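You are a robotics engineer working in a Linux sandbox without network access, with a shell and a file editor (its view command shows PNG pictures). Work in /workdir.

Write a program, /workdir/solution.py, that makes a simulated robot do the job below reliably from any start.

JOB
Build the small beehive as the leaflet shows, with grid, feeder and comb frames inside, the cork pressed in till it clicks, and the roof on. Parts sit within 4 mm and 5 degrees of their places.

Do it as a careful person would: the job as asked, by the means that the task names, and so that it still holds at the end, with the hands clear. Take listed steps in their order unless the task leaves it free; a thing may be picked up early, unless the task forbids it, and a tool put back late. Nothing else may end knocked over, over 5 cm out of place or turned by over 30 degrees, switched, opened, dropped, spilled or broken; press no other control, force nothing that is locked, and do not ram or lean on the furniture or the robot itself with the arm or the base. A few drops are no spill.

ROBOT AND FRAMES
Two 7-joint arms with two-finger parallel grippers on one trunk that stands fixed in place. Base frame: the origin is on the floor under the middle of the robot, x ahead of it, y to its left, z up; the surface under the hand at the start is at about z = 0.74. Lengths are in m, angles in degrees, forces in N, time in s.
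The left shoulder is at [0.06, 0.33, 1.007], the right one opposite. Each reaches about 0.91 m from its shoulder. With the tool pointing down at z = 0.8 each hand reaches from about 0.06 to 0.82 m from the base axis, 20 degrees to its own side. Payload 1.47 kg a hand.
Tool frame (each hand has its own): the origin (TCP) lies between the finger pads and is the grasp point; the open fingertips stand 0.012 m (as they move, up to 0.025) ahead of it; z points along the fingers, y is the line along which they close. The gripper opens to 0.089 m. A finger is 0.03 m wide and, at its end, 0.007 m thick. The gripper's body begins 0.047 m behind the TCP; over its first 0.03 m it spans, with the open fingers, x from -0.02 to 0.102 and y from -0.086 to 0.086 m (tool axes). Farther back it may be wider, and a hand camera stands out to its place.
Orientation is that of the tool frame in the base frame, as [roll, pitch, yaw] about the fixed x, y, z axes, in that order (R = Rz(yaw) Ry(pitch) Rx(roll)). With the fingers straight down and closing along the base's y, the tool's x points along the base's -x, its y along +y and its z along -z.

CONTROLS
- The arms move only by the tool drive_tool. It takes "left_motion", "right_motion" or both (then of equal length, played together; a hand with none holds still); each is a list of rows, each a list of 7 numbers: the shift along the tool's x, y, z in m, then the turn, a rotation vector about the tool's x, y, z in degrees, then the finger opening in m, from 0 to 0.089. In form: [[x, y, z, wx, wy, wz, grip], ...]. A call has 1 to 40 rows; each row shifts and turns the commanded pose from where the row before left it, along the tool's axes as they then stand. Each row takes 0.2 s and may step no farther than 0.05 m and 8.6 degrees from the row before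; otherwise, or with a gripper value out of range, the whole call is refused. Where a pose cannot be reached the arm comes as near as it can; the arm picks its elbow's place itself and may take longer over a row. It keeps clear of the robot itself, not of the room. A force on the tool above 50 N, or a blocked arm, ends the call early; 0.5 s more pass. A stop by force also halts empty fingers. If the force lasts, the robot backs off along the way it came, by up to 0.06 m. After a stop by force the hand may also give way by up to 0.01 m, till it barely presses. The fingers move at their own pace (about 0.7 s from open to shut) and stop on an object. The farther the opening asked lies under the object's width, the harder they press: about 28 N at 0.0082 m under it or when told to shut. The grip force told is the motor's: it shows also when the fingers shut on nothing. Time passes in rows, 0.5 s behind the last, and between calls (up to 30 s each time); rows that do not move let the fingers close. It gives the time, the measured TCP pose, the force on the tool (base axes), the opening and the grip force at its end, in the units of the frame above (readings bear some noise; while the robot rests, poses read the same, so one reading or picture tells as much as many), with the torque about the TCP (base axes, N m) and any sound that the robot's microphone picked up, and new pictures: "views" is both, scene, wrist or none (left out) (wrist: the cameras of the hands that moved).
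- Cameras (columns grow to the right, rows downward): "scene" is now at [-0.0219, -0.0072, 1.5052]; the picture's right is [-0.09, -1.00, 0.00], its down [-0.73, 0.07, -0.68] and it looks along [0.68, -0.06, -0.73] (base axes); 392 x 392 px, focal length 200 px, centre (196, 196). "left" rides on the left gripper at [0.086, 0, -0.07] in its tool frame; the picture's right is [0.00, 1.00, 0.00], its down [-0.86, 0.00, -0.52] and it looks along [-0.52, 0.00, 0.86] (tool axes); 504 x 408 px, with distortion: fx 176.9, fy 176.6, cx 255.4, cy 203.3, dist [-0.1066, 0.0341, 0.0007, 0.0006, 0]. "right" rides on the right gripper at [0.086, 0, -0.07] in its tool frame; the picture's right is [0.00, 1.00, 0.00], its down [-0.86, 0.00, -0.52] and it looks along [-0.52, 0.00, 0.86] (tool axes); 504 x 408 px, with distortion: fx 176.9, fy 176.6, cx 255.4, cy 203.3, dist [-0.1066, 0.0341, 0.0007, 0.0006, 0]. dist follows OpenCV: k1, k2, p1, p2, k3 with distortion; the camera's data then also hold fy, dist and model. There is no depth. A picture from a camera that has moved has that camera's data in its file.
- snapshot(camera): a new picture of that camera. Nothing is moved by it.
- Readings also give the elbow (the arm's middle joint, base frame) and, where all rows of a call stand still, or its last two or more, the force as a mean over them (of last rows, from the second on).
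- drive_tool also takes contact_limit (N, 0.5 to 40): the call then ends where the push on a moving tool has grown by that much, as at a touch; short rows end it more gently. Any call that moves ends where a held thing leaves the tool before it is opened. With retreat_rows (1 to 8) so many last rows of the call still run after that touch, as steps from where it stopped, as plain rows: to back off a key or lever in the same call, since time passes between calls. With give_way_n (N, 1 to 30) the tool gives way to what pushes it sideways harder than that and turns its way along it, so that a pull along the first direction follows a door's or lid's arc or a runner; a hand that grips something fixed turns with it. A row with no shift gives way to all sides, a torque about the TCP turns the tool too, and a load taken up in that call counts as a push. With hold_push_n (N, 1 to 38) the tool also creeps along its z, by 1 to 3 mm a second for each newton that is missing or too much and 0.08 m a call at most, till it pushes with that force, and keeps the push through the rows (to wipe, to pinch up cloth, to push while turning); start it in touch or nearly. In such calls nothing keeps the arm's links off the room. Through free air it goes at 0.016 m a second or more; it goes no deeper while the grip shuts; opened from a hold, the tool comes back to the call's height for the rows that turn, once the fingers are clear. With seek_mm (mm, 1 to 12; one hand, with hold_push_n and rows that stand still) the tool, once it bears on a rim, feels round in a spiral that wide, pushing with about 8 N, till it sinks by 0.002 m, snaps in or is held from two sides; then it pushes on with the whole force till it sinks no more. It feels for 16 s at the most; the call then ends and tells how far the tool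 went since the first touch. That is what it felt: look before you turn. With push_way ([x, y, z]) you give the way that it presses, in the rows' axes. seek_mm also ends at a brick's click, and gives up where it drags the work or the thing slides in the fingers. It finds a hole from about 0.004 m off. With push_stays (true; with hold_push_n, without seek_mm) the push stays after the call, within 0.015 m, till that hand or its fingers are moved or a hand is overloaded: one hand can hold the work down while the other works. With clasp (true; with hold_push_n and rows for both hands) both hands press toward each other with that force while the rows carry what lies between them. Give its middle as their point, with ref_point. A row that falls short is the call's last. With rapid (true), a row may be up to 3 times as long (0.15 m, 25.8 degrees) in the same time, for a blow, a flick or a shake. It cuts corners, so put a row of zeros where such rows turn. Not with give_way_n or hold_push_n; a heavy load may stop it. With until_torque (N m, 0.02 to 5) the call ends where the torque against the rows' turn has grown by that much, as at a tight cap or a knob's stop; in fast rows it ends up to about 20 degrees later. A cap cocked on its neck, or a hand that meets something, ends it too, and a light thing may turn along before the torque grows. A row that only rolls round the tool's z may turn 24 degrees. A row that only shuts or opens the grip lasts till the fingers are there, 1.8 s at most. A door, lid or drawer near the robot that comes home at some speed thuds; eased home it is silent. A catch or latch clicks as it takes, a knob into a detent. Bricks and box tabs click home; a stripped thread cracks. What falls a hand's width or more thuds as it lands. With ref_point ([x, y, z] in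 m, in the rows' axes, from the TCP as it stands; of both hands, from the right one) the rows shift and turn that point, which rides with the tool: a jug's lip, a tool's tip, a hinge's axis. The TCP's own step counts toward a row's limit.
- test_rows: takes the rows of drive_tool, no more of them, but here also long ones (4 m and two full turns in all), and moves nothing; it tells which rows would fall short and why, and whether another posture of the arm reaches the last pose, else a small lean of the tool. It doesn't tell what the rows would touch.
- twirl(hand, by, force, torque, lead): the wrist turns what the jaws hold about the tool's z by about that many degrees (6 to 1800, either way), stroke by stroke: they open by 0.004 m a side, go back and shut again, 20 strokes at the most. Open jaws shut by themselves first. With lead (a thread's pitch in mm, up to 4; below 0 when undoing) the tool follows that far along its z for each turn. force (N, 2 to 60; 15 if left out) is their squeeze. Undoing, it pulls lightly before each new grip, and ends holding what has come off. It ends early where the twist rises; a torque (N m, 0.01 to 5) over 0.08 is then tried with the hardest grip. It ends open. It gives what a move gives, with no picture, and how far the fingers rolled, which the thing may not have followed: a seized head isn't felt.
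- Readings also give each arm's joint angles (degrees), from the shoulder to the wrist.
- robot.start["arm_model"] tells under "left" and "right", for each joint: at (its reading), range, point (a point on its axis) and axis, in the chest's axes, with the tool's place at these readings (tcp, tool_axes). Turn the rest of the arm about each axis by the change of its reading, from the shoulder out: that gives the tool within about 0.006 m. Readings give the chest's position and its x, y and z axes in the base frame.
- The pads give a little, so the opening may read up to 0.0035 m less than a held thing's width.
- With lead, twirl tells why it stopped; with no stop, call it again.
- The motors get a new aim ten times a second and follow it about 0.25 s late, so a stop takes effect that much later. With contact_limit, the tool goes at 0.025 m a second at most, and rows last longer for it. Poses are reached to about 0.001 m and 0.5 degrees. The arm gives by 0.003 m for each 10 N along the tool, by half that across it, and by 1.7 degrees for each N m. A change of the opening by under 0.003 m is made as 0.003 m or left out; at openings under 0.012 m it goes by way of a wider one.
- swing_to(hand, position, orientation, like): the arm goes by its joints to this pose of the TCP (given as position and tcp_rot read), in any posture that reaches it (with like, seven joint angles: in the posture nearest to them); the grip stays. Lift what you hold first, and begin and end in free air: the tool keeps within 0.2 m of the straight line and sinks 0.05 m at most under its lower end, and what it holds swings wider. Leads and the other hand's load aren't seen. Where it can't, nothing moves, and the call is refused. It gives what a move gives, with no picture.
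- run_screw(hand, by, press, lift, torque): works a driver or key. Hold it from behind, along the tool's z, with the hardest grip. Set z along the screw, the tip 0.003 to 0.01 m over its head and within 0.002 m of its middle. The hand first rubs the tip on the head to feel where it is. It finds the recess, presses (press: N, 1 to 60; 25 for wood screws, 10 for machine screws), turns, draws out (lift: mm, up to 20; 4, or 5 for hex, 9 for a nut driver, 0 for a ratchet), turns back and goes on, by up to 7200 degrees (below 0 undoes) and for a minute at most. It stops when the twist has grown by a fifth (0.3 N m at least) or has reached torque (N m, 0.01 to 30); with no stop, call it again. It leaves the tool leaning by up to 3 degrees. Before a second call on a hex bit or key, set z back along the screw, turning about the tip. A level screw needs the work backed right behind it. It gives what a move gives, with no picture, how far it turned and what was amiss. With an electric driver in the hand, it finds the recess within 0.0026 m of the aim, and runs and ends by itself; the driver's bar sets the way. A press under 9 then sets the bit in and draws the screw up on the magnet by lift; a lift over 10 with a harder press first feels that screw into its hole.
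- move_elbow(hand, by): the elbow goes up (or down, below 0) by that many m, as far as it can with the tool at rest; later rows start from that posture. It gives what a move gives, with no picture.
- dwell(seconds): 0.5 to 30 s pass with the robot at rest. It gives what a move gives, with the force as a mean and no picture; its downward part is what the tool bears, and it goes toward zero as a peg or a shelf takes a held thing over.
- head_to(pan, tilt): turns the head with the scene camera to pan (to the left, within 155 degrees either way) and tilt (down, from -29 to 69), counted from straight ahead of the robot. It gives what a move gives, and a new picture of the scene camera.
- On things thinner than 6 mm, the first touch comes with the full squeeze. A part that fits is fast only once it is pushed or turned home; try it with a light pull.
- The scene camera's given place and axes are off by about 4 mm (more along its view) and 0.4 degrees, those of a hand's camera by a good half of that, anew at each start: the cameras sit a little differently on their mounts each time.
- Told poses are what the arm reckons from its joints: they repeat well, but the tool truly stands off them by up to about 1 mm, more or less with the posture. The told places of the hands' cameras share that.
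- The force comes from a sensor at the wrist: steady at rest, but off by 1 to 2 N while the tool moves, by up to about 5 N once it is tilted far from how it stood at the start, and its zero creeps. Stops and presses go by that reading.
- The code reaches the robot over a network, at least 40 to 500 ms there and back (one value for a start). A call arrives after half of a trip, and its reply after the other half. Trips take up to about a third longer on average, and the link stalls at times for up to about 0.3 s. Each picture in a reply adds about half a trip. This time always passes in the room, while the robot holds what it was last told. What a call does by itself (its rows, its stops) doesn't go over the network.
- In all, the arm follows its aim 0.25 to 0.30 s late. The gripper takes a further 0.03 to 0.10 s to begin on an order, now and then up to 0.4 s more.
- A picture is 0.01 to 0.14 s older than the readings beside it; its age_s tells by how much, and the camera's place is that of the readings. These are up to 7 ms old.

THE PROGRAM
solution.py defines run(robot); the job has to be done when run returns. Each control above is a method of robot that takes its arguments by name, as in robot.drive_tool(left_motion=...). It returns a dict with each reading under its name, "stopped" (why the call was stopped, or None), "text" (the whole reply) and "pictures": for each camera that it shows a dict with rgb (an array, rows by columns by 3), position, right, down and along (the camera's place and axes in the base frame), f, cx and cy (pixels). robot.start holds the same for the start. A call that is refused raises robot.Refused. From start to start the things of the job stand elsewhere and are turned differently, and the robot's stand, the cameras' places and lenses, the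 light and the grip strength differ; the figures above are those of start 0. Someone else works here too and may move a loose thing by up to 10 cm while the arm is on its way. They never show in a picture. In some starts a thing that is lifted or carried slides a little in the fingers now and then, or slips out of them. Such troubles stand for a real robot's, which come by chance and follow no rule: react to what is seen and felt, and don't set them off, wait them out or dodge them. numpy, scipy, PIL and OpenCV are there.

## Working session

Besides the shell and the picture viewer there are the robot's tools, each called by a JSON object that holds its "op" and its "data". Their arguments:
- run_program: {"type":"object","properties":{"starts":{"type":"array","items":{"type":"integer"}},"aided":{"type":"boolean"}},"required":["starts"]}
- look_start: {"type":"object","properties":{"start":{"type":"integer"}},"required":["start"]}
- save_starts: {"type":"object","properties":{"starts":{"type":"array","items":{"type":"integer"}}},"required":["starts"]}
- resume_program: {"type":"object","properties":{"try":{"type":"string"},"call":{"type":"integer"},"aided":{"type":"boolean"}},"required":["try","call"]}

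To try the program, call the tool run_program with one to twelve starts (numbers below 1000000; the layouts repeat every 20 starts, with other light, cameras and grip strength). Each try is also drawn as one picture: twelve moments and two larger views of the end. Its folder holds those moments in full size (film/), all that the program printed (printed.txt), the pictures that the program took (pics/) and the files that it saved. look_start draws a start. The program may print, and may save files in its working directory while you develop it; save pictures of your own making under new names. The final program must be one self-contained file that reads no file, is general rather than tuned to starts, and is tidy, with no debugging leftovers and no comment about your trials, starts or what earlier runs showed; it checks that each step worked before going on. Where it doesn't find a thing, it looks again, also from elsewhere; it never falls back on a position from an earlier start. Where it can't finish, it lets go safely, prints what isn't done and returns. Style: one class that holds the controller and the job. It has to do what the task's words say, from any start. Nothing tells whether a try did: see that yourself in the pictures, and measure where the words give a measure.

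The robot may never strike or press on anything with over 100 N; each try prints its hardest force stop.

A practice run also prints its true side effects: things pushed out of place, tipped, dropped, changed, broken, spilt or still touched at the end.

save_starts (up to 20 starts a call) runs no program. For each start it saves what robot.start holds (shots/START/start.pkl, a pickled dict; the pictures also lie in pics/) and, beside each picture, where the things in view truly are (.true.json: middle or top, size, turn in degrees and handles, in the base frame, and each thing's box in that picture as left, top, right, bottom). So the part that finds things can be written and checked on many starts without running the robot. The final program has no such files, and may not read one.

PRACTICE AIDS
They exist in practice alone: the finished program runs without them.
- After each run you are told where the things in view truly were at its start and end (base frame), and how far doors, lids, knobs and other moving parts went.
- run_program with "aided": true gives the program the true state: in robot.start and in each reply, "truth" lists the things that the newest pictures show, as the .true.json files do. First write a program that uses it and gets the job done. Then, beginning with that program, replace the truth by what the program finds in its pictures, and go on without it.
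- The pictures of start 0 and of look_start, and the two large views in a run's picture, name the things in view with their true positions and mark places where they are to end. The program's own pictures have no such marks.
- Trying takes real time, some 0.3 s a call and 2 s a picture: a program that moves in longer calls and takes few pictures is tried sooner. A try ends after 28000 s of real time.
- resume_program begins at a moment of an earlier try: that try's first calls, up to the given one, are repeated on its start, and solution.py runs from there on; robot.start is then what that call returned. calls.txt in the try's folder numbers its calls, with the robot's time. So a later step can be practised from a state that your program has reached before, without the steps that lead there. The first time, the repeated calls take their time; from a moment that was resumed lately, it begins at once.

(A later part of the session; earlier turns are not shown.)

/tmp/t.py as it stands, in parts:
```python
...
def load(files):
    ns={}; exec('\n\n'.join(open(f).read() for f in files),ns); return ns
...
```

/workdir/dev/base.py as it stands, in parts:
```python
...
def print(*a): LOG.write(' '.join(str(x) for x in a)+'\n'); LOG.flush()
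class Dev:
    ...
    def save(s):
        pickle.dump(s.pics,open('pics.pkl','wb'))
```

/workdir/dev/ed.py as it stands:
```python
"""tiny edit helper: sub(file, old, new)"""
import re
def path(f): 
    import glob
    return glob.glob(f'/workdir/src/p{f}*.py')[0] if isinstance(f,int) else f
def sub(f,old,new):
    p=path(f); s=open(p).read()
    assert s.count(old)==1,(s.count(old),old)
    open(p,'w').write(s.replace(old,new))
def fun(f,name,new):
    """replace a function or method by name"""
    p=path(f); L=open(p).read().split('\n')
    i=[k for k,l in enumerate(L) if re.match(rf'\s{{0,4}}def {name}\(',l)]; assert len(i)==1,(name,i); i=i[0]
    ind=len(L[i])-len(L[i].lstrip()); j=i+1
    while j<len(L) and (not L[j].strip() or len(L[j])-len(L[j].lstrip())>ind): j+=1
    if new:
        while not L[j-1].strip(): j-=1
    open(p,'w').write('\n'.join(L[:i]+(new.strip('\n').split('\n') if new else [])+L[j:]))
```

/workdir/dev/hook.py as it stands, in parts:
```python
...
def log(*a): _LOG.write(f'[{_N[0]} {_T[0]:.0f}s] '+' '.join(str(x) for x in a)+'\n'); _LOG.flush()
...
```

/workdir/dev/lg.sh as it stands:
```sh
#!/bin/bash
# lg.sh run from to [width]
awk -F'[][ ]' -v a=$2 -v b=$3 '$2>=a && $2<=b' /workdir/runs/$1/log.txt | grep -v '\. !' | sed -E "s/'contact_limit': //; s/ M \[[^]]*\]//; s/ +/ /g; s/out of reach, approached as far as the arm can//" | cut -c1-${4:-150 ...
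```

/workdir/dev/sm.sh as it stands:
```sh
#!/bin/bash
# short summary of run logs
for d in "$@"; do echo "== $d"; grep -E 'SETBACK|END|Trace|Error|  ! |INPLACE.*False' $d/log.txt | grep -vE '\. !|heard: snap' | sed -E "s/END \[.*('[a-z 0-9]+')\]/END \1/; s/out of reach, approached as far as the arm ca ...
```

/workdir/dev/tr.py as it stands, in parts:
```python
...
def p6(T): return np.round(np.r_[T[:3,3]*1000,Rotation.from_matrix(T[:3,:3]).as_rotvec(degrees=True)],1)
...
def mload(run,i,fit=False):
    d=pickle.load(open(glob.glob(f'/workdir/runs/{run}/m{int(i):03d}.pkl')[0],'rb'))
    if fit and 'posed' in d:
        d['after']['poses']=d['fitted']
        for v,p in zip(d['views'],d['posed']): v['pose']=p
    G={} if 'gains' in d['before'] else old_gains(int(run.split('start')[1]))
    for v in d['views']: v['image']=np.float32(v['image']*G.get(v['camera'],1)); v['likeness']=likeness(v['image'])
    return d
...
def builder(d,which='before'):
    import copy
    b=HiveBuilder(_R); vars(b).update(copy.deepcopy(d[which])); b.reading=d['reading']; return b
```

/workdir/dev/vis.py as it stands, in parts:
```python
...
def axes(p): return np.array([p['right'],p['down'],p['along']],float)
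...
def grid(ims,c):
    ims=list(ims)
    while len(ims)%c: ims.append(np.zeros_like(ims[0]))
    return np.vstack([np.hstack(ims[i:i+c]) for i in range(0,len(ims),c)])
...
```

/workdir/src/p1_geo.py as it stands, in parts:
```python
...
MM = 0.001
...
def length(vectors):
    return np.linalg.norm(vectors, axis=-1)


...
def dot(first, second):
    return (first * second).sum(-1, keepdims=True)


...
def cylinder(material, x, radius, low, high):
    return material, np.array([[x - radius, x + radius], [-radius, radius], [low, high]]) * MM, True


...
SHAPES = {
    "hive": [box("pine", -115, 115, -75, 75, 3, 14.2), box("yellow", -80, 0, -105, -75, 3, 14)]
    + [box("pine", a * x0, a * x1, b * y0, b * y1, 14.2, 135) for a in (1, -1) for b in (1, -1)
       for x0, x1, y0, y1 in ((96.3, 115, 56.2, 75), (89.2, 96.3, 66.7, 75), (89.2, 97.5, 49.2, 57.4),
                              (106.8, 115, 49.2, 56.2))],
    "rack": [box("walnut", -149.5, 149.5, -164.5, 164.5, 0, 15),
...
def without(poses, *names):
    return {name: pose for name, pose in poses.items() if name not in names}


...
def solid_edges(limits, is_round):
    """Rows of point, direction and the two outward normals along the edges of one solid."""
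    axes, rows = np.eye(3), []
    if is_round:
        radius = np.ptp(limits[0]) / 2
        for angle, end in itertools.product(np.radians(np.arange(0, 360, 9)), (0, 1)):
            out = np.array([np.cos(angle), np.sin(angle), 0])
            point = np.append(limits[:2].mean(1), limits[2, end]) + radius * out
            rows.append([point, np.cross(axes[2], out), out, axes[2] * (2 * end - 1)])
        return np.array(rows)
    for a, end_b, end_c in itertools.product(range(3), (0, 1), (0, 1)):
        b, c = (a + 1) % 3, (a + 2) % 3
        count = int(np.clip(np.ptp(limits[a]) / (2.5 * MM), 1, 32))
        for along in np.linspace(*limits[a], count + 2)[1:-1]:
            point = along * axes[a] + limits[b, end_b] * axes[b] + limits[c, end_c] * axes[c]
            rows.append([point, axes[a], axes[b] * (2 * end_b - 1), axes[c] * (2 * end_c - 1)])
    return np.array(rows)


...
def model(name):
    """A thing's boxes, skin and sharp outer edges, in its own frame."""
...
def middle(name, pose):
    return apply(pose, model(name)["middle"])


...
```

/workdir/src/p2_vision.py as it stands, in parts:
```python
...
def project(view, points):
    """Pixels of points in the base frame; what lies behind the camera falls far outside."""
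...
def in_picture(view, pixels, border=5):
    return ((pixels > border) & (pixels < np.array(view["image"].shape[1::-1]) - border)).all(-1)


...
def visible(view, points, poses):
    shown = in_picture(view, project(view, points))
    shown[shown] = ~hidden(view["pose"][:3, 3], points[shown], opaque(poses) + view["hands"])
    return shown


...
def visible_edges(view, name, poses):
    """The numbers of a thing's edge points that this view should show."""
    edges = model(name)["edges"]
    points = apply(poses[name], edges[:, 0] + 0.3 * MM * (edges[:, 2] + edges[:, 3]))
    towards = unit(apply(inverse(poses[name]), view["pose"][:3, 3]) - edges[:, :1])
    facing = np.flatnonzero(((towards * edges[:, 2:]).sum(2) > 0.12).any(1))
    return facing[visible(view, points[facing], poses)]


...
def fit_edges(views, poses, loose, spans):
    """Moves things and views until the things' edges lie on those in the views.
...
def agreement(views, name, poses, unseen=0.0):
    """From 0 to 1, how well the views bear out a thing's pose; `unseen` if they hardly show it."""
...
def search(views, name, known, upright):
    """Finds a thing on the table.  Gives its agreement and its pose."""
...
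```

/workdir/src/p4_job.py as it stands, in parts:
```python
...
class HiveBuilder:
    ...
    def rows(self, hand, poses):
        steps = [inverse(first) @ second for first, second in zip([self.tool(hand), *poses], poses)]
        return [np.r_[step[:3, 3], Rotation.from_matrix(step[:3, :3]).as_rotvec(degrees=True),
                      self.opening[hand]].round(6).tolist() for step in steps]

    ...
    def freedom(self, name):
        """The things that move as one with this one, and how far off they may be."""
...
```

```bash
cd /workdir; dev/sm.sh runs/022*; for d in runs/022*; do echo $d; grep INPLACE $d/log.txt | grep True | sed -E 's/.*INPLACE (.*) True .*truth/\1/' | tr '\n' ';' | sed 's/  */ /g; s/yaw 0 tilt 0//g; s/ wall//g'; echo; done
```

```text
== runs/022_start1
[421 816s] SETBACK the fingers have missed the cork
[577 1095s] END 'roof' cpu 144
gate:3 cork:10 
== runs/022_start12
[394 847s]   ! heard: thud / stopped (left hand): the held thing left the tool
[394 847s] SETBACK the gate has left the fingers
[425 906s] INPLACE gate False (-10.6 -205.4 2.1 -103.1 6.5 -3.3) truth [  -7.1 -161.7  -29.3] yaw -6 tilt 104
[578 1247s] END 'roof' cpu 137
grid:2 
== runs/022_start13
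[106 223s] SETBACK swing_to was refused: it found no way there; nothing moved
[421 826s]   ! stopped in row 1 (right hand): the held thing left the tool
[421 826s] SETBACK the cover has left the fingers
[454 885s] INPLACE cover False (320.2 -167.0 -105.0 0.0 0.0 -7.2) truth [ 317.7 -166.6 -104. ] yaw -7 tilt 0
[551 1084s] END 'roof' cpu 127

== runs/022_start14
[400 812s] SETBACK the fingers have missed the cover
[432 873s] INPLACE cover False (219.5 -174.9 -105.0 0.0 0.0 -4.5) truth [ 218.5 -175.2 -104. ] yaw -5 tilt 0
[531 1093s] END 'roof' cpu 118
gate:2 
== runs/022_start6
[109 228s]   ! stopped in row 6 (right hand): the held thing left the tool
[109 228s] SETBACK the white wall 1 has left the fingers
[143 287s] INPLACE white wall 1 False (-91.5 324.1 10.2 0.9 -0.7 -92.9) truth [-92.4 327.1   0. ] yaw -3 tilt 0
[143 287s] INPLACE white wall 1 False (91.5 -324.1 10.2 0.7 0.9 87.1) truth [  92.4 -327.1    0. ] yaw -3 tilt 0
[537 1013s] END 'roof' cpu 133
cover:5 
runs/022_start1
yellow [0.2 0.2 0. ] ;blue [-1.1 -1. 0. ] ;white 1 [0.3 0.3 0. ] ;white 2 [0.2 0.1 0. ] ;grid [-0. 1.8 0.5] yaw 1 tilt 0;feeder [-1. 0. 0.1] ;frame 1 [ 0.9 -0.8 0. ] yaw 1 tilt 0;frame 2 [-0.9 0.4 0. ] yaw 1 tilt 0;frame 3 [-0. 0.3 0. ] ;gate [0.3 0. 0. ] yaw -1 tilt 1;cover [0.6 0.8 1. ] ;cork [-0.3 1.2 0. ] yaw -42 tilt 0;roof [-1.6 1.2 0.5] yaw -1 tilt 0;
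runs/022_start12
yellow [-0. -0.4 0. ] ;blue [-0.5 1.1 0. ] ;white 1 [0.2 0.7 0. ] ;white 2 [-1.2 -0. 0. ] ;grid [-0.1 -0.1 -0.5] ;feeder [-0.7 -0.5 0.1] yaw 1 tilt 0;frame 2 [-0.5 -1.8 0. ] ;frame 1 [ 0.1 -0.8 0. ] yaw -1 tilt 0;frame 3 [-0.2 -0.1 0. ] ;gate [ 0.5 -0.1 -0.1] yaw 0 tilt 1;cover [ 0.7 -0.2 1. ] ;cork [-0.3 0.7 0.1] yaw 32 tilt 0;roof [-0.5 0.5 0.5] yaw -1 tilt 0;
runs/022_start13
yellow [-0. 0. 0.] ;blue [0.1 0.5 0. ] ;white 1 [1.1 0. 0. ] ;white 2 [1.5 0.1 0. ] ;grid [1.2 1.1 0.5] ;feeder [ 0.5 -0.1 0.1] ;frame 2 [-2. -1.1 0. ] yaw 1 tilt 0;frame 1 [-0.8 0.9 0. ] yaw 1 tilt 0;frame 3 [ 1.7 -0.9 0. ] ;gate [0.3 0.6 0. ] yaw 0 tilt 1;cover [-0.1 -0. 1. ] ;cork [ 0.5 -0.1 0. ] yaw 4 tilt 0;roof [1. 0. 0.5] ;
runs/022_start14
yellow [-0.3 0.6 0. ] ;blue [-1. -0.1 0. ] ;white 1 [-1.4 -0.2 0. ] ;white 2 [-1.7 0.2 0. ] ;grid [-0.2 -2.6 0.5] ;feeder [0. 1.5 0.1] ;frame 1 [0.4 0.3 0. ] ;frame 2 [-0.1 -1.1 0. ] ;frame 3 [-0.8 -0.4 0. ] ;gate [-1.6 0.3 0. ] yaw 0 tilt 1;cover [0. 1.1 1. ] ;cork [0.1 0.4 0. ] yaw 40 tilt 0;roof [1.1 0.3 0.5] yaw -1 tilt 0;
runs/022_start6
yellow [ 0.1 -0. 0. ] ;blue [ 0.8 -0.5 0. ] ;white 1 [-0.3 0.6 0. ] ;white 2 [ 0.6 -0.5 0. ] ;grid [ 0.7 0.4 -0.5] ;feeder [ 0.1 -0.5 0.1] ;frame 1 [ 0.8 -0.6 0. ] ;frame 2 [ 0.1 -0.5 0. ] ;frame 3 [-0.6 -0.5 0. ] ;gate [1.7 0.1 0. ] ;cover [ 0.6 -0. 1. ] ;cork [-0.9 -0.4 0. ] yaw -38 tilt 0;roof [0.6 1. 0.5] yaw 1 tilt 0;
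```

View /workdir/runs/022_start13/film.png

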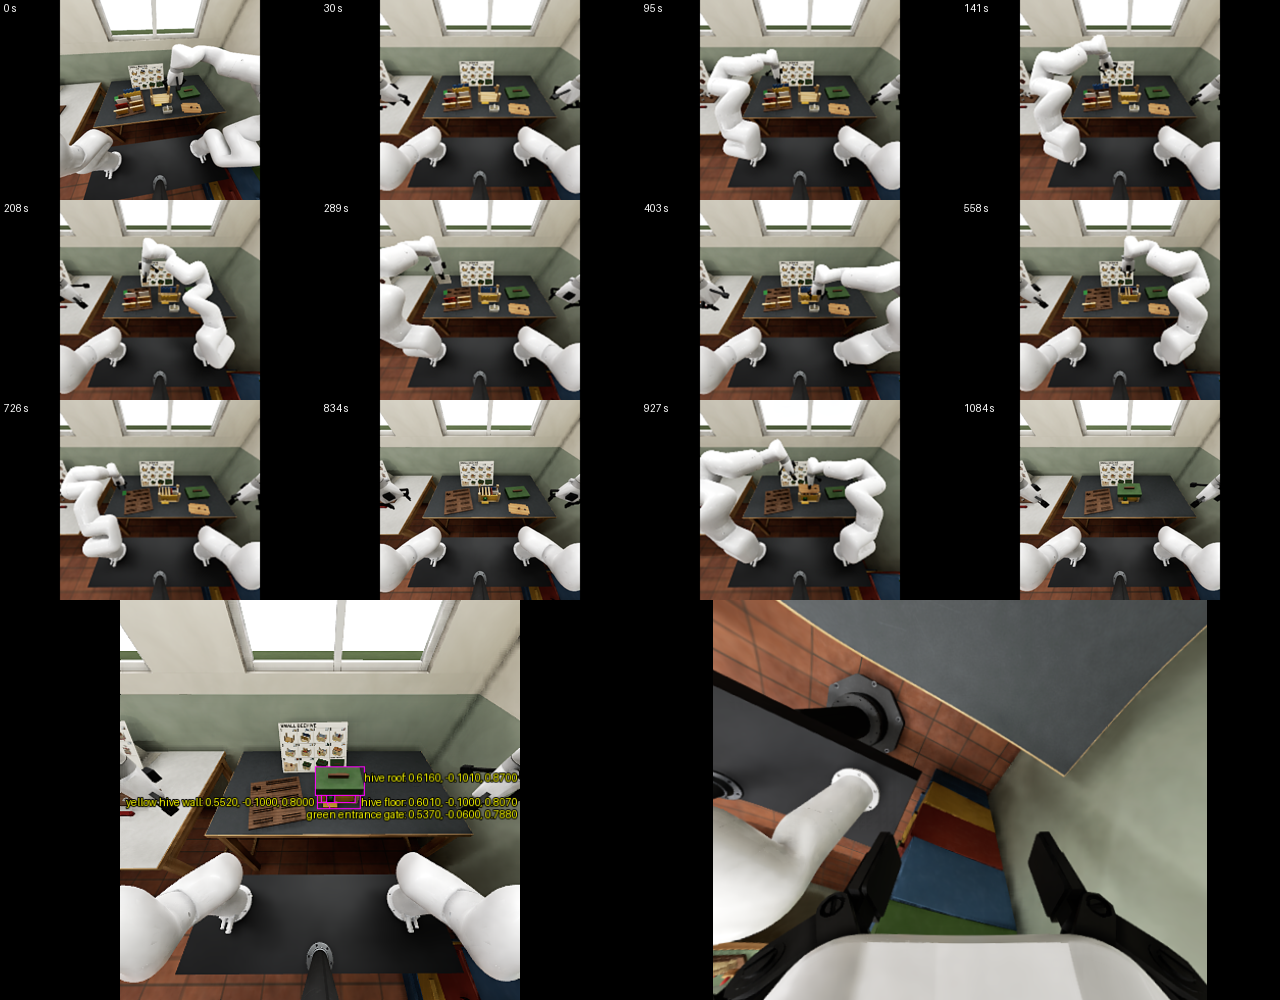

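```bash
cd /workdir; dev/lg.sh 022_start1 412 422 170 | grep -v 'find m'; echo; dev/lg.sh 022_start1 452 552 190 | grep -E 'cork|heard|\{40' | grep -v felt
```

```text
[412 801s] . swing l 0 [0.3092, 0.2713, 1.0598] F [0.2, 0.0, -0.9] w 0.0887
[413 803s] . swing l 0 [0.3113, 0.0222, 1.06] F [-0.2, 0.1, -0.8] w 0.0887
[414 806s] . swing l 0 [0.316, -0.2252, 1.0596] F [0.0, 0.1, -0.7] w 0.0887
[415 808s] . drive l 10 [0.3159, -0.226, 0.8992] F [0.0, -0.1, -0.5] w 0.0887
[416 808s] m61 l | cork 0.71 (1.0 1.7 0.0 0.0 0.0 0.0) 
[417 810s] . drive l 1 [0.316, -0.2262, 0.8997] F [0.1, -0.1, -0.6] w 0.0375
[418 812s] . drive l 8 [0.3184, -0.2251, 0.8285] F [0.0, 0.1, -0.6] w 0.0375
[419 812s] m62 l | cork 0.86 (0.1 0.4 0.0 0.0 0.0 -0.0) 
[420 815s] . drive l 3 {6} [0.3108, -0.2246, 0.7801] F [-0.1, 0.2, -0.6] w 0.0375
[421 816s] . drive l 1 [0.3108, -0.2246, 0.7801] F [-0.1, 0.3, -0.6] w 0.0
[421 816s] SETBACK the fingers have missed the cork
[422 817s] . drive l 1 [0.3108, -0.2246, 0.7801] F [0.0, 0.2, -0.6] w 0.008

[454 878s] find m63 cork True (404.2 -231.9 752.0 0.0 0.0 29.0) 0.89
[454 878s] plan cork 0.7 left w28 lean0 (-2.6 1.5 39.6 171.6 -46.0 11.3)
[458 914s] m64 l | cork 0.73 (1.7 -0.4 0.0 0.0 0.0 -0.0) 
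[461 919s] m65 l | cork 0.77 (0.5 -0.0 0.0 0.0 0.0 0.0) 
[463 923s] took cork w 0.0288 force 27.5
[465 927s] plan cork 0.1 left w29 lean0 (-2.6 1.5 39.6 171.6 -46.0 11.3)
[472 947s] m66 lr | cork 0.84 (0.3 -0.2 0.6 -1.8 -3.0 0.0) | hive 0.94 (-0.0 0.6 0.0 0.0 0.0 0.1) 
[475 953s] lower cork from (0.4 0.4 12.1 -0.1 -0.0 -0.1) to (0.5 0.1 6.6 0.2 -0.3 0.5) F [-0.2, 0.6, 0.2]
[477 953s] m67 lr | cork 0.83 (1.0 -0.6 0.4 -1.2 -2.1 0.0) | hive 0.95 (-0.1 -0.1 0.0 0.0 0.0 -0.0) 
[477 953s] seated cork False (1.7 0.1 7.0 -1.0 -2.4 0.5) truth [0.4 1.8 6. ] yaw -39 tilt 3
[481 960s] lower cork from (-0.6 -0.7 12.1 0.1 -0.2 -0.3) to (0.8 0.2 6.8 -0.2 0.0 0.2) F [-0.2, 0.6, 0.0]
[483 960s] m68 lr | cork 0.82 (0.5 -0.3 0.1 -0.0 -0.0 0.0) | hive 0.96 (0.2 0.1 0.0 0.0 0.0 -0.0) 
[483 960s] seated cork False (1.4 0.5 6.9 -0.3 -0.0 0.3) truth [-0.3 2.6 5. ] yaw -39 tilt 6
[487 966s] lower cork from (-0.0 0.1 11.0 0.1 -0.2 -0.2) to (0.7 -0.6 7.0 -0.3 0.1 -0.2) F [-0.1, 0.3, -0.3]
[489 966s] m69 lr | cork 0.74 (0.4 -0.2 0.4 -0.2 -0.3 -0.0) | hive 0.96 (0.0 0.2 0.0 0.0 0.0 0.0) 
[489 966s] seated cork False (1.3 0.4 7.4 -0.5 -0.2 -0.3) truth [-0.3 2.5 6. ] yaw -40 tilt 6
[493 972s] lower cork from (0.1 -0.8 11.4 -0.0 0.1 0.2) to (0.2 0.1 7.2 0.3 -0.1 -0.2) F [-0.2, 0.5, -0.2]
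[495 972s] m70 lr | cork 0.77 (-0.7 0.4 -0.3 0.4 0.6 -0.0) | hive 0.94 (-0.0 -0.2 0.0 0.0 0.0 -0.0) 
[495 972s] seated cork False (0.1 0.2 6.9 0.6 0.5 -0.2) truth [-1. 1.8 5. ] yaw -40 tilt 6
[499 978s] lower cork from (0.6 0.6 11.8 0.3 -0.0 0.3) to (0.3 0.3 6.9 -0.4 0.1 -0.2) F [0.0, 0.5, -0.1]
[501 978s] m71 lr | cork 0.76 (0.6 -0.4 0.5 -0.4 -0.7 -0.0) | hive 0.96 (-0.3 0.2 0.0 0.0 0.0 0.0) 
[501 978s] seated cork False (2.8 0.1 7.5 -0.8 -0.6 -0.2) truth [1.1 2.6 5. ] yaw -40 tilt 6
[505 984s] lower cork from (0.9 -0.5 11.7 -0.2 0.1 -0.2) to (0.3 0.5 7.6 0.2 -0.3 0.3) F [-0.1, 0.4, -0.5]
[507 984s] m72 lr | cork 0.70 (-1.6 0.9 -1.3 0.9 1.6 0.0) | hive 0.94 (0.3 -0.2 0.0 0.0 0.0 0.0) 
[507 984s] seated cork False (-1.9 2.3 6.3 1.1 1.3 0.3) truth [-2.5 3.2 6. ] yaw -39 tilt 7
[511 990s] lower cork from (0.5 0.5 11.0 0.0 0.2 0.2) to (-0.2 -0.3 6.2 -0.3 -0.1 -0.3) F [-0.2, 0.6, -0.2]
[513 990s] m73 lr | cork 0.77 (0.9 -0.5 0.5 -0.4 -0.7 -0.0) | hive 0.94 (-0.2 0.1 0.0 0.0 0.0 -0.0) 
[513 990s] seated cork False (2.4 1.0 6.8 -0.7 -0.8 -0.3) truth [1.1 2.6 6. ] yaw -40 tilt 5
[517 996s] lower cork from (-0.4 -0.5 12.2 0.4 0.3 -0.2) to (0.0 0.2 6.7 0.0 0.0 0.3) F [0.2, 0.7, -0.4]
[519 996s] m74 lr | cork 0.80 (-0.4 0.2 -0.1 0.3 0.5 0.0) | hive 0.94 (0.3 -0.1 0.0 0.0 0.0 0.0) 
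[519 996s] seated cork False (-0.8 -0.3 6.6 0.3 0.5 0.2) truth [-1.7 1.1 6. ] yaw -39 tilt 6
[523 1003s] lower cork from (-0.5 0.4 10.5 -0.1 -0.0 0.2) to (0.5 -0.9 6.5 -0.1 -0.0 0.2) F [-0.1, 0.4, -0.2]
[525 1003s] m75 lr | cork 0.71 (-0.2 0.1 -0.0 0.1 0.2 0.0) | hive 0.95 (-0.1 -0.1 0.0 0.0 0.0 0.0) 
[525 1003s] seated cork False (0.1 1.1 6.5 0.0 0.2 0.2) truth [-0.3 2.5 6. ] yaw -40 tilt 5
[529 1010s] lower cork from (0.6 -0.4 10.7 -0.0 0.1 0.2) to (-0.4 0.4 3.0 -0.3 -0.4 -0.3) F [-0.2, 0.7, -0.1]
[531 1010s] m76 lr | cork 0.92 (-0.3 0.2 -0.4 0.3 0.5 0.0) | hive 0.93 (-0.1 -0.2 0.0 0.0 0.0 0.0) 
[531 1010s] seated cork True (1.1 -0.4 2.6 0.0 0.0 -0.3) truth [1.1 1.1 2. ] yaw -40 tilt 4
[537 1025s] . drive l 39 {40} [0.5256, -0.1759, 0.8929] F [-8.8, 11.2, 29.8] w 0.0
[537 1025s] ! heard: snap ['heard']
[541 1028s] m77 lr | cork 0.94 (0.8 -0.5 -0.4 0.0 0.0 0.0) | hive 0.95 (-0.1 0.9 0.0 0.0 0.0 -0.1) 
[543 1034s] INPLACE cork True (0.3 0.1 -0.4 0.0 0.0 0.1) truth [-0.3 1.2 0. ] yaw -42 tilt 0
```

```bash
cd /workdir; dev/lg.sh 022_start14 390 400 170 | grep -v 'find m'; grep -E 'took cover|plan cover' runs/022*/log.txt | cut -c1-130; grep -E 'lower cover|seated cover|m[0-9]+ .. \| cover' runs/022_start6/log.txt | sed 's/  */ /g' | cut -c1-170
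```

```text
[390 795s] . swing l 0 [0.2993, 0.5197, 1.0601] F [0.5, 0.2, 0.9] w 0.0889
[390 795s] INPLACE gate True (-0.9 -0.0 0.7 0.0 -0.6 -0.1) truth [-1.6 0.3 0. ] yaw 0 tilt 1
[390 795s] STEP cover cpu 74
[390 795s] plan cover 0.1 right w22 lean0 (0.0 0.0 33.5 127.3 127.3 -0.0)
[391 798s] . drive r 10 [0.5682, -0.0754, 1.0595] F [0.4, 0.4, -0.1] w 0.0261
[392 799s] . drive r 1 [0.5683, -0.0755, 1.06] F [0.3, 0.4, 0.2] w 0.0889
[393 801s] . swing r 0 [0.4581, -0.3902, 1.0602] F [0.6, 0.3, 0.3] w 0.0889
[394 804s] . drive r 10 [0.4585, -0.3881, 0.8934] F [0.4, 0.3, 0.2] w 0.0889
[395 804s] m57 r | cover 0.99 (-0.6 -0.6 0.0 0.0 0.0 0.2) 
[396 806s] . drive r 1 [0.4584, -0.3881, 0.8934] F [0.3, 0.2, 0.4] w 0.0316
[397 808s] . drive r 7 [0.4576, -0.3879, 0.8229] F [0.4, 0.4, 0.0] w 0.0316
[398 808s] m58 r | cover 0.98 (-0.2 -0.1 0.0 0.0 0.0 -0.0) 
[399 811s] . drive r 3 {6} [0.4584, -0.388, 0.7741] F [0.3, -0.1, -0.1] w 0.0316
[400 812s] . drive r 1 [0.4583, -0.3881, 0.7741] F [0.2, 0.3, 0.1] w 0.0
[400 812s] SETBACK the fingers have missed the cover
runs/022_start1/log.txt:[380 736s]  plan cover 0.2 right w22 lean0 (0.0 0.0 33.5 127.3 127.3 -0.0)
runs/022_start1/log.txt:[390 753s]  took cover w 0.022 force 28.1
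runs/022_start1/log.txt:[392 757s]  plan cover 0.0 right w22 lean0 (0.0 0.0 33.5 127.3 127.3 -0.0)
runs/022_start12/log.txt:[473 1023s]  plan cover 0.1 right w22 lean0 (0.0 -0.0 33.5 -180.0 0.0 0.0)
runs/022_start12/log.txt:[484 1044s]  took cover w 0.0221 force 27.4
runs/022_start12/log.txt:[486 1048s]  plan cover 0.0 right w22 lean0 (0.0 -0.0 33.5 -180.0 0.0 0.0)
runs/022_start13/log.txt:[409 805s]  plan cover 0.1 right w22 lean0 (0.0 0.0 33.5 127.3 127.3 -0.0)
runs/022_start13/log.txt:[420 824s]  took cover w 0.022 force 27.9
runs/022_start13/log.txt:[454 885s]  plan cover 0.1 right w22 lean0 (0.0 -0.0 33.5 -180.0 0.0 0.0)
runs/022_start13/log.txt:[462 911s]  took cover w 0.022 force 28.0
runs/022_start13/log.txt:[464 915s]  plan cover 0.0 right w22 lean0 (0.0 -0.0 33.5 -180.0 0.0 0.0)
runs/022_start14/log.txt:[390 795s]  plan cover 0.1 right w22 lean0 (0.0 0.0 33.5 127.3 127.3 -0.0)
runs/022_start14/log.txt:[432 873s]  plan cover 0.1 right w22 lean0 (-0.0 0.0 33.5 0.0 180.0 0.0)
runs/022_start14/log.txt:[441 908s]  took cover w 0.0218 force 27.6
runs/022_start14/log.txt:[443 912s]  plan cover 0.0 right w22 lean0 (-0.0 0.0 33.5 0.0 180.0 0.0)
runs/022_start6/log.txt:[415 804s]  plan cover 0.2 right w22 lean0 (0.0 0.0 33.5 127.3 127.3 -0.0)
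runs/022_start6/log.txt:[426 822s]  took cover w 0.0221 force 27.4
runs/022_start6/log.txt:[428 825s]  plan cover 0.0 right w22 lean0 (0.0 0.0 33.5 127.3 127.3 -0.0)
[435 837s] m59 rl | cover 0.89 (0.0 0.1 -12.0 -0.3 0.0 0.5) | hive 0.91 (0.4 -0.9 0.0 0.0 0.0 -0.1) 
[438 842s] lower cover from (-0.2 0.2 35.2 -0.1 0.3 -0.1) to (0.8 0.4 23.0 0.2 -0.1 0.6) F [1.1, 0.0, -2.0]
[440 842s] m60 rl | cover 0.88 (-0.4 -2.1 0.3 -7.7 0.9 0.4) | hive 0.94 (0.1 0.4 0.0 0.0 0.0 0.0) 
[440 842s] seated cover False (0.2 -2.1 23.2 -7.5 0.7 1.0) truth [ 0.5 -1. 24. ] yaw 1 tilt 8
[444 849s] lower cover from (0.4 0.5 34.9 -0.3 0.1 -0.3) to (0.4 0.5 22.9 0.3 0.1 0.2) F [2.2, 0.6, -1.9]
[446 849s] m61 rl | cover 0.87 (-0.3 -3.5 -0.0 -8.4 0.6 0.8) | hive 0.94 (0.0 -0.4 0.0 0.0 0.0 0.1) 
[446 849s] seated cover False (0.0 -2.6 22.9 -8.0 0.6 0.9) truth [ 0.5 -1. 24. ] yaw 1 tilt 8
[450 855s] lower cover from (-0.1 -0.4 33.4 -0.1 -0.3 0.0) to (-0.1 -0.0 17.0 0.1 0.5 -0.2) F [-0.5, 0.7, 0.5]
[452 855s] m62 rl | cover 0.88 (0.0 5.7 1.2 15.5 -0.4 0.9) | hive 0.90 (-0.4 -0.0 0.0 0.0 0.0 0.0) 
[452 855s] seated cover False (0.3 6.5 18.1 15.6 0.0 0.6) truth [-0.3 3. 18. ] yaw 1 tilt 16
[456 862s] lower cover from (-0.2 0.3 33.7 -0.0 -0.1 -0.3) to (0.3 -0.2 17.2 -0.0 0.5 0.2) F [-0.3, 0.7, 0.5]
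[458 862s] m63 rl | cover 0.85 (0.2 -5.9 0.9 -16.3 -0.2 -0.2) | hive 0.90 (0.1 0.3 0.0 0.0 0.0 -0.0) 
[458 862s] seated cover False (0.5 -7.3 18.1 -16.3 0.2 0.1) truth [ 0.4 -4. 18. ] yaw 0 tilt 16
[462 870s] lower cover from (0.2 0.1 33.6 0.0 -0.1 0.0) to (-0.5 0.1 0.2 0.1 0.1 0.1) F [-0.6, 0.4, 0.5]
[464 870s] m64 rl | cover 0.98 (0.1 0.7 0.0 -0.0 -0.1 -0.0) | hive 0.92 (0.1 0.4 0.0 0.0 0.0 0.0) 
[464 870s] seated cover True (0.7 0.4 0.2 0.1 0.0 0.0) truth [ 0.6 -0. 1. ] yaw 0 tilt 0
[468 874s] m65 rl | cover 0.97 (0.3 -0.1 0.6 -0.1 0.1 0.0) | hive 0.89 (-0.3 -0.1 0.0 0.0 0.0 0.0) 
```

```bash
cd /workdir/dev; export OMP_NUM_THREADS=1 OPENBLAS_NUM_THREADS=1 PYTHONPATH=.:$PYTHONPATH; cat zz.py; python3 zz.py 022_start1 cork 36 65 66 68 70
```

```text
"""zz.py run name half i j ... : zoomed overlays about one part -> view/a.png"""
from tr import *
ims=[]; n=sys.argv[2]; h=int(sys.argv[3]); f=max(1,160//h)
for i in sys.argv[4:]:
    d=mload(sys.argv[1],i,True); P=d['after']['poses']
    for v in d['views']:
        u=project(v,middle(n,P[n])[None])[0]
        if not in_picture(v,u): continue
        v['image']=255*(np.clip(v['image'],0,255)/255)**0.7
        im=overlay(v,P,f,[n]); im=im if v['camera']=='scene' else im[::-1,::-1]
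        im=cv2.getRectSubPix(np.ascontiguousarray(im),(2*h*f,2*h*f),tuple(((u*f).round()+.5).tolist()))
        ims.append(im if v['camera']=='scene' else im[::-1,::-1])
vis.save('a',vis.grid(ims,min(4,len(ims))))
```

View /workdir/view/a.png

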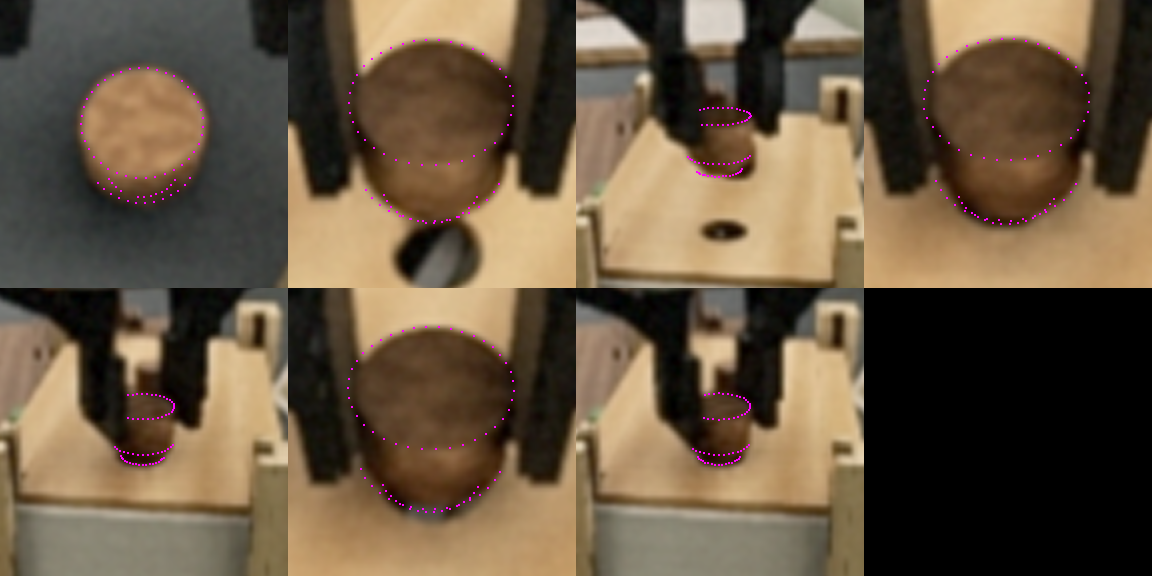

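```bash
cd /workdir/dev; export OMP_NUM_THREADS=1 OPENBLAS_NUM_THREADS=1 PYTHONPATH=.:$PYTHONPATH; cat > ck.py <<'E'
from tr import *
import re
ims=[]
for r in sorted(glob.glob('/workdir/runs/02[02]_*')):
    L=open(r+'/log.txt').read(); m=re.search(r' m(\d+) [lr]{2} \| cork .*hive',L)
    if not m: continue
    d=mload(r.split('/')[-1],m[1],True); P=d['after']['poses']; v=d['views'][1]
    u=project(v,middle('cork',P['cork'])[None])[0]
    im=cv2.getRectSubPix(np.float32(255*(np.clip(v['image'],0,255)/255)**0.6),(32,32),tuple(u.tolist()))
    ims.append(np.clip(cv2.resize(im,None,fx=7,fy=7,interpolation=cv2.INTER_CUBIC),0,255).astype(np.uint8)[::-1,::-1])
vis.save('a',vis.grid(ims[:12],6))
E
python3 ck.py; grep -E 'seated cork' ../runs/022_start{6,12,13,14}/log.txt | sed 's/  */ /g' | cut -c9-150;  grep -B1 'heard: snap' ../runs/022*/log.txt | grep drive | sed 's/  */ /g' | cut -c9-170
```

```text
022_start6/log.txt:[493 937s] seated cork True (0.1 0.3 1.0 0.2 -0.2 0.2) truth [-0.9 0.6 1. ] yaw -37 tilt 0
022_start12/log.txt:[534 1161s] seated cork True (-0.3 0.1 1.0 -2.9 1.4 -0.2) truth [-0.5 1.5 1.1] yaw 31 tilt 1
022_start13/log.txt:[505 999s] seated cork True (0.8 -0.1 1.5 -0.2 -0.3 -0.0) truth [ 0.5 -0.2 2. ] yaw 4 tilt 4
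022_start14/log.txt:[487 1008s] seated cork True (-0.8 0.1 2.3 -0.8 0.6 -0.1) truth [0. 1.4 2. ] yaw 40 tilt 3
022_start1/log.txt-[537 1025s] . drive l 39 {'contact_limit': 40} [0.5256, -0.1759, 0.8929] F [-8.8, 11.2, 29.8] M [0.38, 0.25, -0.04] w 0.0
022_start12/log.txt-[540 1179s] . drive l 37 {'contact_limit': 40} [0.5351, -0.1214, 0.8932] F [-11.9, 12.4, 32.9] M [0.26, 0.28, -0.03] w 0.0
022_start13/log.txt-[511 1015s] . drive r 38 {'contact_limit': 40} [0.6158, -0.166, 0.8934] F [0.2, 0.1, 2.9] M [-0.08, 0.2, 0.0] w 0.0
022_start14/log.txt-[493 1025s] . drive r 39 {'contact_limit': 40} [0.6504, -0.1946, 0.8941] F [-1.2, -0.7, 2.9] M [-0.01, 0.14, 0.02] w 0.0
022_start6/log.txt-[499 952s] . drive r 36 {'contact_limit': 40} [0.5582, -0.1282, 0.8931] F [-14.9, -5.5, 36.3] M [-0.2, 0.32, -0.01] w 0.0
```

View /workdir/view/a.png

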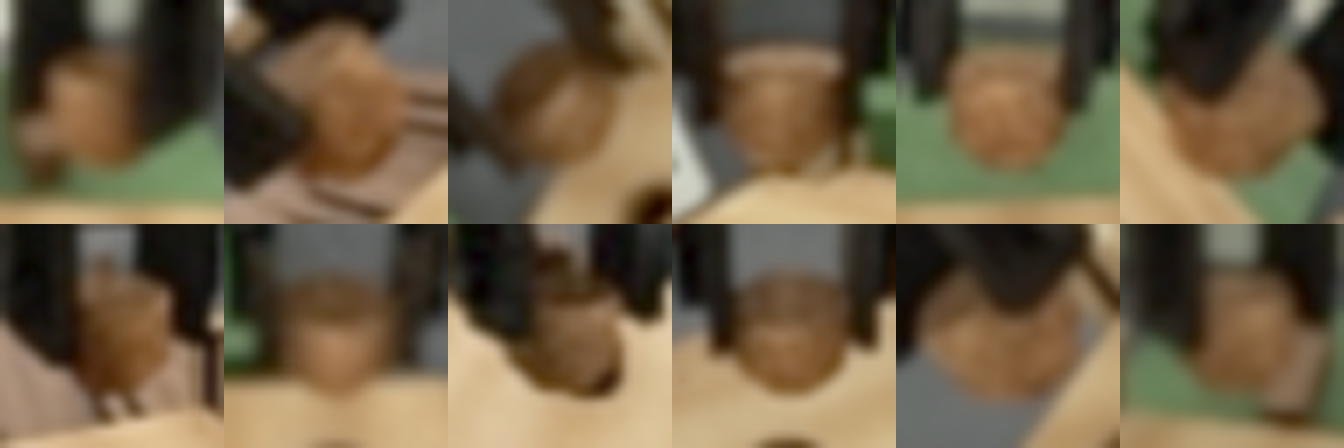

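```bash
cd /workdir/dev; export OMP_NUM_THREADS=1 OPENBLAS_NUM_THREADS=1 PYTHONPATH=.:$PYTHONPATH; cat > ck2.py <<'E'
from tr import *
import re
ims=[]
for r in sorted(glob.glob('/workdir/runs/02[02]_*')):
    d=mload(r.split('/')[-1],1); L=open(r+'/log.txt').read()
    q=np.array(re.search(rf'find m1 cork True \(([^)]*)\)',L)[1].split(),float)[:3]*MM
    best=None
    for f in sorted(glob.glob(r+'/m0[0-4]*.pkl'))[1:]:
        e=pickle.load(open(f,'rb'))
        for v in e['views']:
            dv=v['pose'][:3,3]-q; u=project(v,q[None])[0]
            if in_picture(v,u,25) and visible(v,q[None],without(e['after']['poses'],'cork'))[0]:
                s=length(dv[:2])/length(dv); s=s**3/length(dv)
                if best is None or s>best[0]: best=s,v,u,dv
    s,v,u,dv=best; print(r[-11:],round(length(dv),2),round(np.degrees(np.arcsin(dv[2]/length(dv)))),end='; ')
    im=cv2.getRectSubPix(np.float32(255*(v['image']/255)**0.6),(56,56),tuple(u.tolist()))
    ims.append((-s,np.clip(cv2.resize(im,None,fx=4,fy=4,interpolation=cv2.INTER_CUBIC),0,255).astype(np.uint8)[::-1,::-1]))
vis.save('a',vis.grid([i for s,i in sorted(ims,key=lambda x:x[0])[:12]],6))
E
python3 ck2.py
```

```text
/020_start0 0.46 22; 020_start10 0.25 37; 020_start11 0.44 27; /020_start2 0.33 24; /020_start3 0.28 32; /020_start4 0.22 46; /020_start5 0.37 33; /020_start7 0.26 35; /020_start8 0.26 34; /020_start9 0.25 37; /022_start1 0.33 27; 022_start12 0.25 36; 022_start13 0.32 29; 022_start14 0.45 20; /022_start6 0.27 34; 
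```

View /workdir/view/a.png

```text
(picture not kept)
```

```bash
cd /workdir/dev; export OMP_NUM_THREADS=1 OPENBLAS_NUM_THREADS=1 PYTHONPATH=.:$PYTHONPATH; python3 - <<'E'
from ed import *
sub(1,'''            rows.append([point, np.cross(axes[2], out), out, axes[2] * (2 * end - 1)])
''','''            around = np.cross(axes[2], out)
            rows.append([point, around, out, axes[2] * (2 * end - 1)])
            if np.ptp(limits[2]) > radius:
                rows.append([point + axes[2] * (1 - 2 * end) * np.ptp(limits[2]) / 3, axes[2],
                             out + around / 5, out - around / 5])
''')
sub(2,'''    facing = np.flatnonzero(((towards * edges[:, 2:]).sum(2) > 0.12).any(1))
''','''    slants, rounded = (towards * edges[:, 2:]).sum(2), dot(edges[:, 2], edges[:, 3])[:, 0] > 0.5
    facing = np.flatnonzero(np.where(rounded, slants.prod(1) < 0, slants.max(1) > 0.12))
''')
E
cat > ck3.py <<'E'
from tr import *
import re,copy
from multiprocessing import Pool
D=[]
for r in sorted(glob.glob('/workdir/runs/02[02]_*')):
    L=open(r+'/log.txt').read(); m=re.search(r' m(\d+) [lr]{2} \| cork .*hive',L)
    if not m: continue
    d=mload(r.split('/')[-1],m[1],True); D.append(d)
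def one(a):
    r,z,p,top=a
    SHAPES['cork']=[cylinder('cork',0,r,z,top),cylinder('cork',0,p,0,z)]; model.cache_clear(); out=[]
    for d in D:
        b=builder(d); g=b.freedom('cork'); P={**d['after']['poses'],'cork':b.poses['cork']}
        v,q,mv=fit_edges(d['views'],P,[g],(4,3,2,2,1.5)); out.append([*p6(mv[0]),agreement(v,'cork',q)])
    o=np.array(out); return a,np.median(o,0)[[0,2,4,6]].round(2),o[:,4].round(0).astype(int)
with Pool(2) as P:
    for x in P.imap(one,[(r,z,p,24) for r in(14,14.4) for z in(5,6,7,8) for p in(8,10)]): print(*x)
E
python3 ck3.py
```

```text
(14, 5, 8, 24) [-0.4  0.2  1.7  0.8] [3 1 2 0 2 3 3 2 2 1 2 3 0]
(14, 5, 10, 24) [0.   0.   2.2  0.81] [3 1 2 1 2 4 3 2 2 0 3 3 0]
(14, 6, 8, 24) [-0.4  0.1  2.   0.8] [3 1 2 1 3 3 3 2 2 1 3 3 0]
(14, 6, 10, 24) [-0.1   0.    2.1   0.81] [3 2 2 1 3 4 3 2 2 0 3 3 0]
(14, 7, 8, 24) [-0.1  -0.2   2.1   0.78] [3 2 2 1 3 4 3 2 1 1 3 3 0]
(14, 7, 10, 24) [ 0.1  -0.4   2.9   0.81] [3 3 2 2 3 4 3 2 2 0 4 3 0]
(14, 8, 8, 24) [ 0.   -0.2   2.3   0.76] [3 2 2 2 3 4 3 2 1 1 3 4 0]
(14, 8, 10, 24) [ 0.1 -0.4  3.1  0.8] [3 3 2 2 3 4 3 2 1 0 4 4 0]
(14.4, 5, 8, 24) [-0.3   0.2   2.5   0.74] [ 4  0  3 -4  2  5  4  3  2  2  1  5 -1]
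(14.4, 5, 10, 24) [-0.2   0.1   3.3   0.75] [ 4  0  3 -2  3  5  5  4  1  0  4  4 -1]
(14.4, 6, 8, 24) [-0.3   0.4   3.2   0.79] [ 4  0  3 -4  3  4  4  3  2  2  2  4 -1]
(14.4, 6, 10, 24) [-0.2   0.3   3.5   0.78] [ 4  1  3 -1  4  5  4  4  2  1  4  4 -1]
(14.4, 7, 8, 24) [-0.2   0.5   3.3   0.79] [ 4  1  3 -2  4  4  4  3  2  2  4  4 -1]
(14.4, 7, 10, 24) [-0.2   0.4   3.6   0.78] [ 4  2  3  0  4  4  5  4  2  1  5  4 -1]
(14.4, 8, 8, 24) [-0.1   0.1   3.4   0.77] [ 4  1  3 -1  4  5  4  3  1  2  5  5  0]
(14.4, 8, 10, 24) [-0.1   0.1   3.9   0.76] [ 4  2  3  0  4  5  5  4  1  1  5  5 -1]
```

```bash
cd /workdir/dev; export OMP_NUM_THREADS=1 OPENBLAS_NUM_THREADS=1 PYTHONPATH=.:$PYTHONPATH; python3 - <<'E'
s=open('ck3.py').read()
s=s.replace("r,z,p,top=a","r,z,p,top,rb=a").replace("model.cache_clear(); out=[]","""model.cache_clear(); out=[]
    e=model('cork')['edges']; k=length(e[:,0,:2])>(r-.1)*MM; e[k,0,:2]*=np.interp(e[k,0,2]/MM,(z,top),(rb/r,1))[:,None]""")
s=s.replace("[(r,z,p,24) for r in(14,14.4) for z in(5,6,7,8) for p in(8,10)]","[(r,z,8,24,rb) for r in(13.6,14,14.4) for z in(4,6) for rb in(12,13,14)]")
open('ck3.py','w').write(s)
E
python3 ck3.py
```

```text
(13.6, 4, 8, 24, 12) [-0.1  -0.4   1.7   0.79] [2 1 1 2 1 3 2 1 2 0 2 2 0]
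(13.6, 4, 8, 24, 13) [-0.2 -0.2  1.2  0.8] [1 2 1 1 1 2 2 1 1 0 1 1 0]
(13.6, 4, 8, 24, 14) [-0.2  -0.1   0.5   0.79] [ 1 -1  1 -1  0  2  2  0  1  0  0  1  0]
(13.6, 6, 8, 24, 12) [-0.2  -0.2   0.9   0.72] [1 0 1 1 1 2 2 1 1 1 1 1 0]
(13.6, 6, 8, 24, 13) [ 0.   -0.4   1.7   0.77] [2 2 1 2 1 3 2 1 1 0 2 2 0]
(13.6, 6, 8, 24, 14) [-0.3 -0.1  1.1  0.8] [1 1 1 0 1 2 2 1 1 1 1 1 0]
(14, 4, 8, 24, 12) [-0.2  -0.1   3.    0.77] [3 3 2 3 3 4 3 2 2 1 4 4 0]
(14, 4, 8, 24, 13) [-0.3  -0.1   2.3   0.79] [3 2 2 1 3 4 3 2 2 1 3 3 0]
(14, 4, 8, 24, 14) [-0.2   0.    1.6   0.77] [3 0 2 0 2 3 3 2 2 0 0 3 0]
(14, 6, 8, 24, 12) [-0.3   0.2   2.    0.71] [3 1 2 2 2 4 3 2 1 1 3 4 0]
(14, 6, 8, 24, 13) [-0.1  -0.1   3.    0.75] [3 4 2 2 3 4 3 2 1 1 3 4 0]
(14, 6, 8, 24, 14) [-0.4  0.1  2.   0.8] [3 1 2 1 3 3 3 2 2 1 3 3 0]
(14.4, 4, 8, 24, 12) [ 0.   -0.1   3.8   0.76] [ 4  4  4  0  4  5  4  3  2  2  5  5 -1]
(14.4, 4, 8, 24, 13) [-0.3  0.2  3.3  0.8] [ 4  2  3 -2  4  5  4  3  2  2  4  4 -1]
(14.4, 4, 8, 24, 14) [-0.3  -0.1   1.7   0.74] [ 4  0  3 -4  3  6  4  0  2  1  1  5 -1]
(14.4, 6, 8, 24, 12) [-0.2   0.    3.3   0.71] [ 4  3  3  0  4  5  4  3  1  2  5  5 -1]
(14.4, 6, 8, 24, 13) [-0.1  -0.2   3.4   0.77] [ 4  3  3  0  5  5  5  3  2  2  5  5 -1]
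(14.4, 6, 8, 24, 14) [-0.3   0.4   3.4   0.78] [ 4  1  3 -2  4  5  4  3  2  2  4  4 -1]
```

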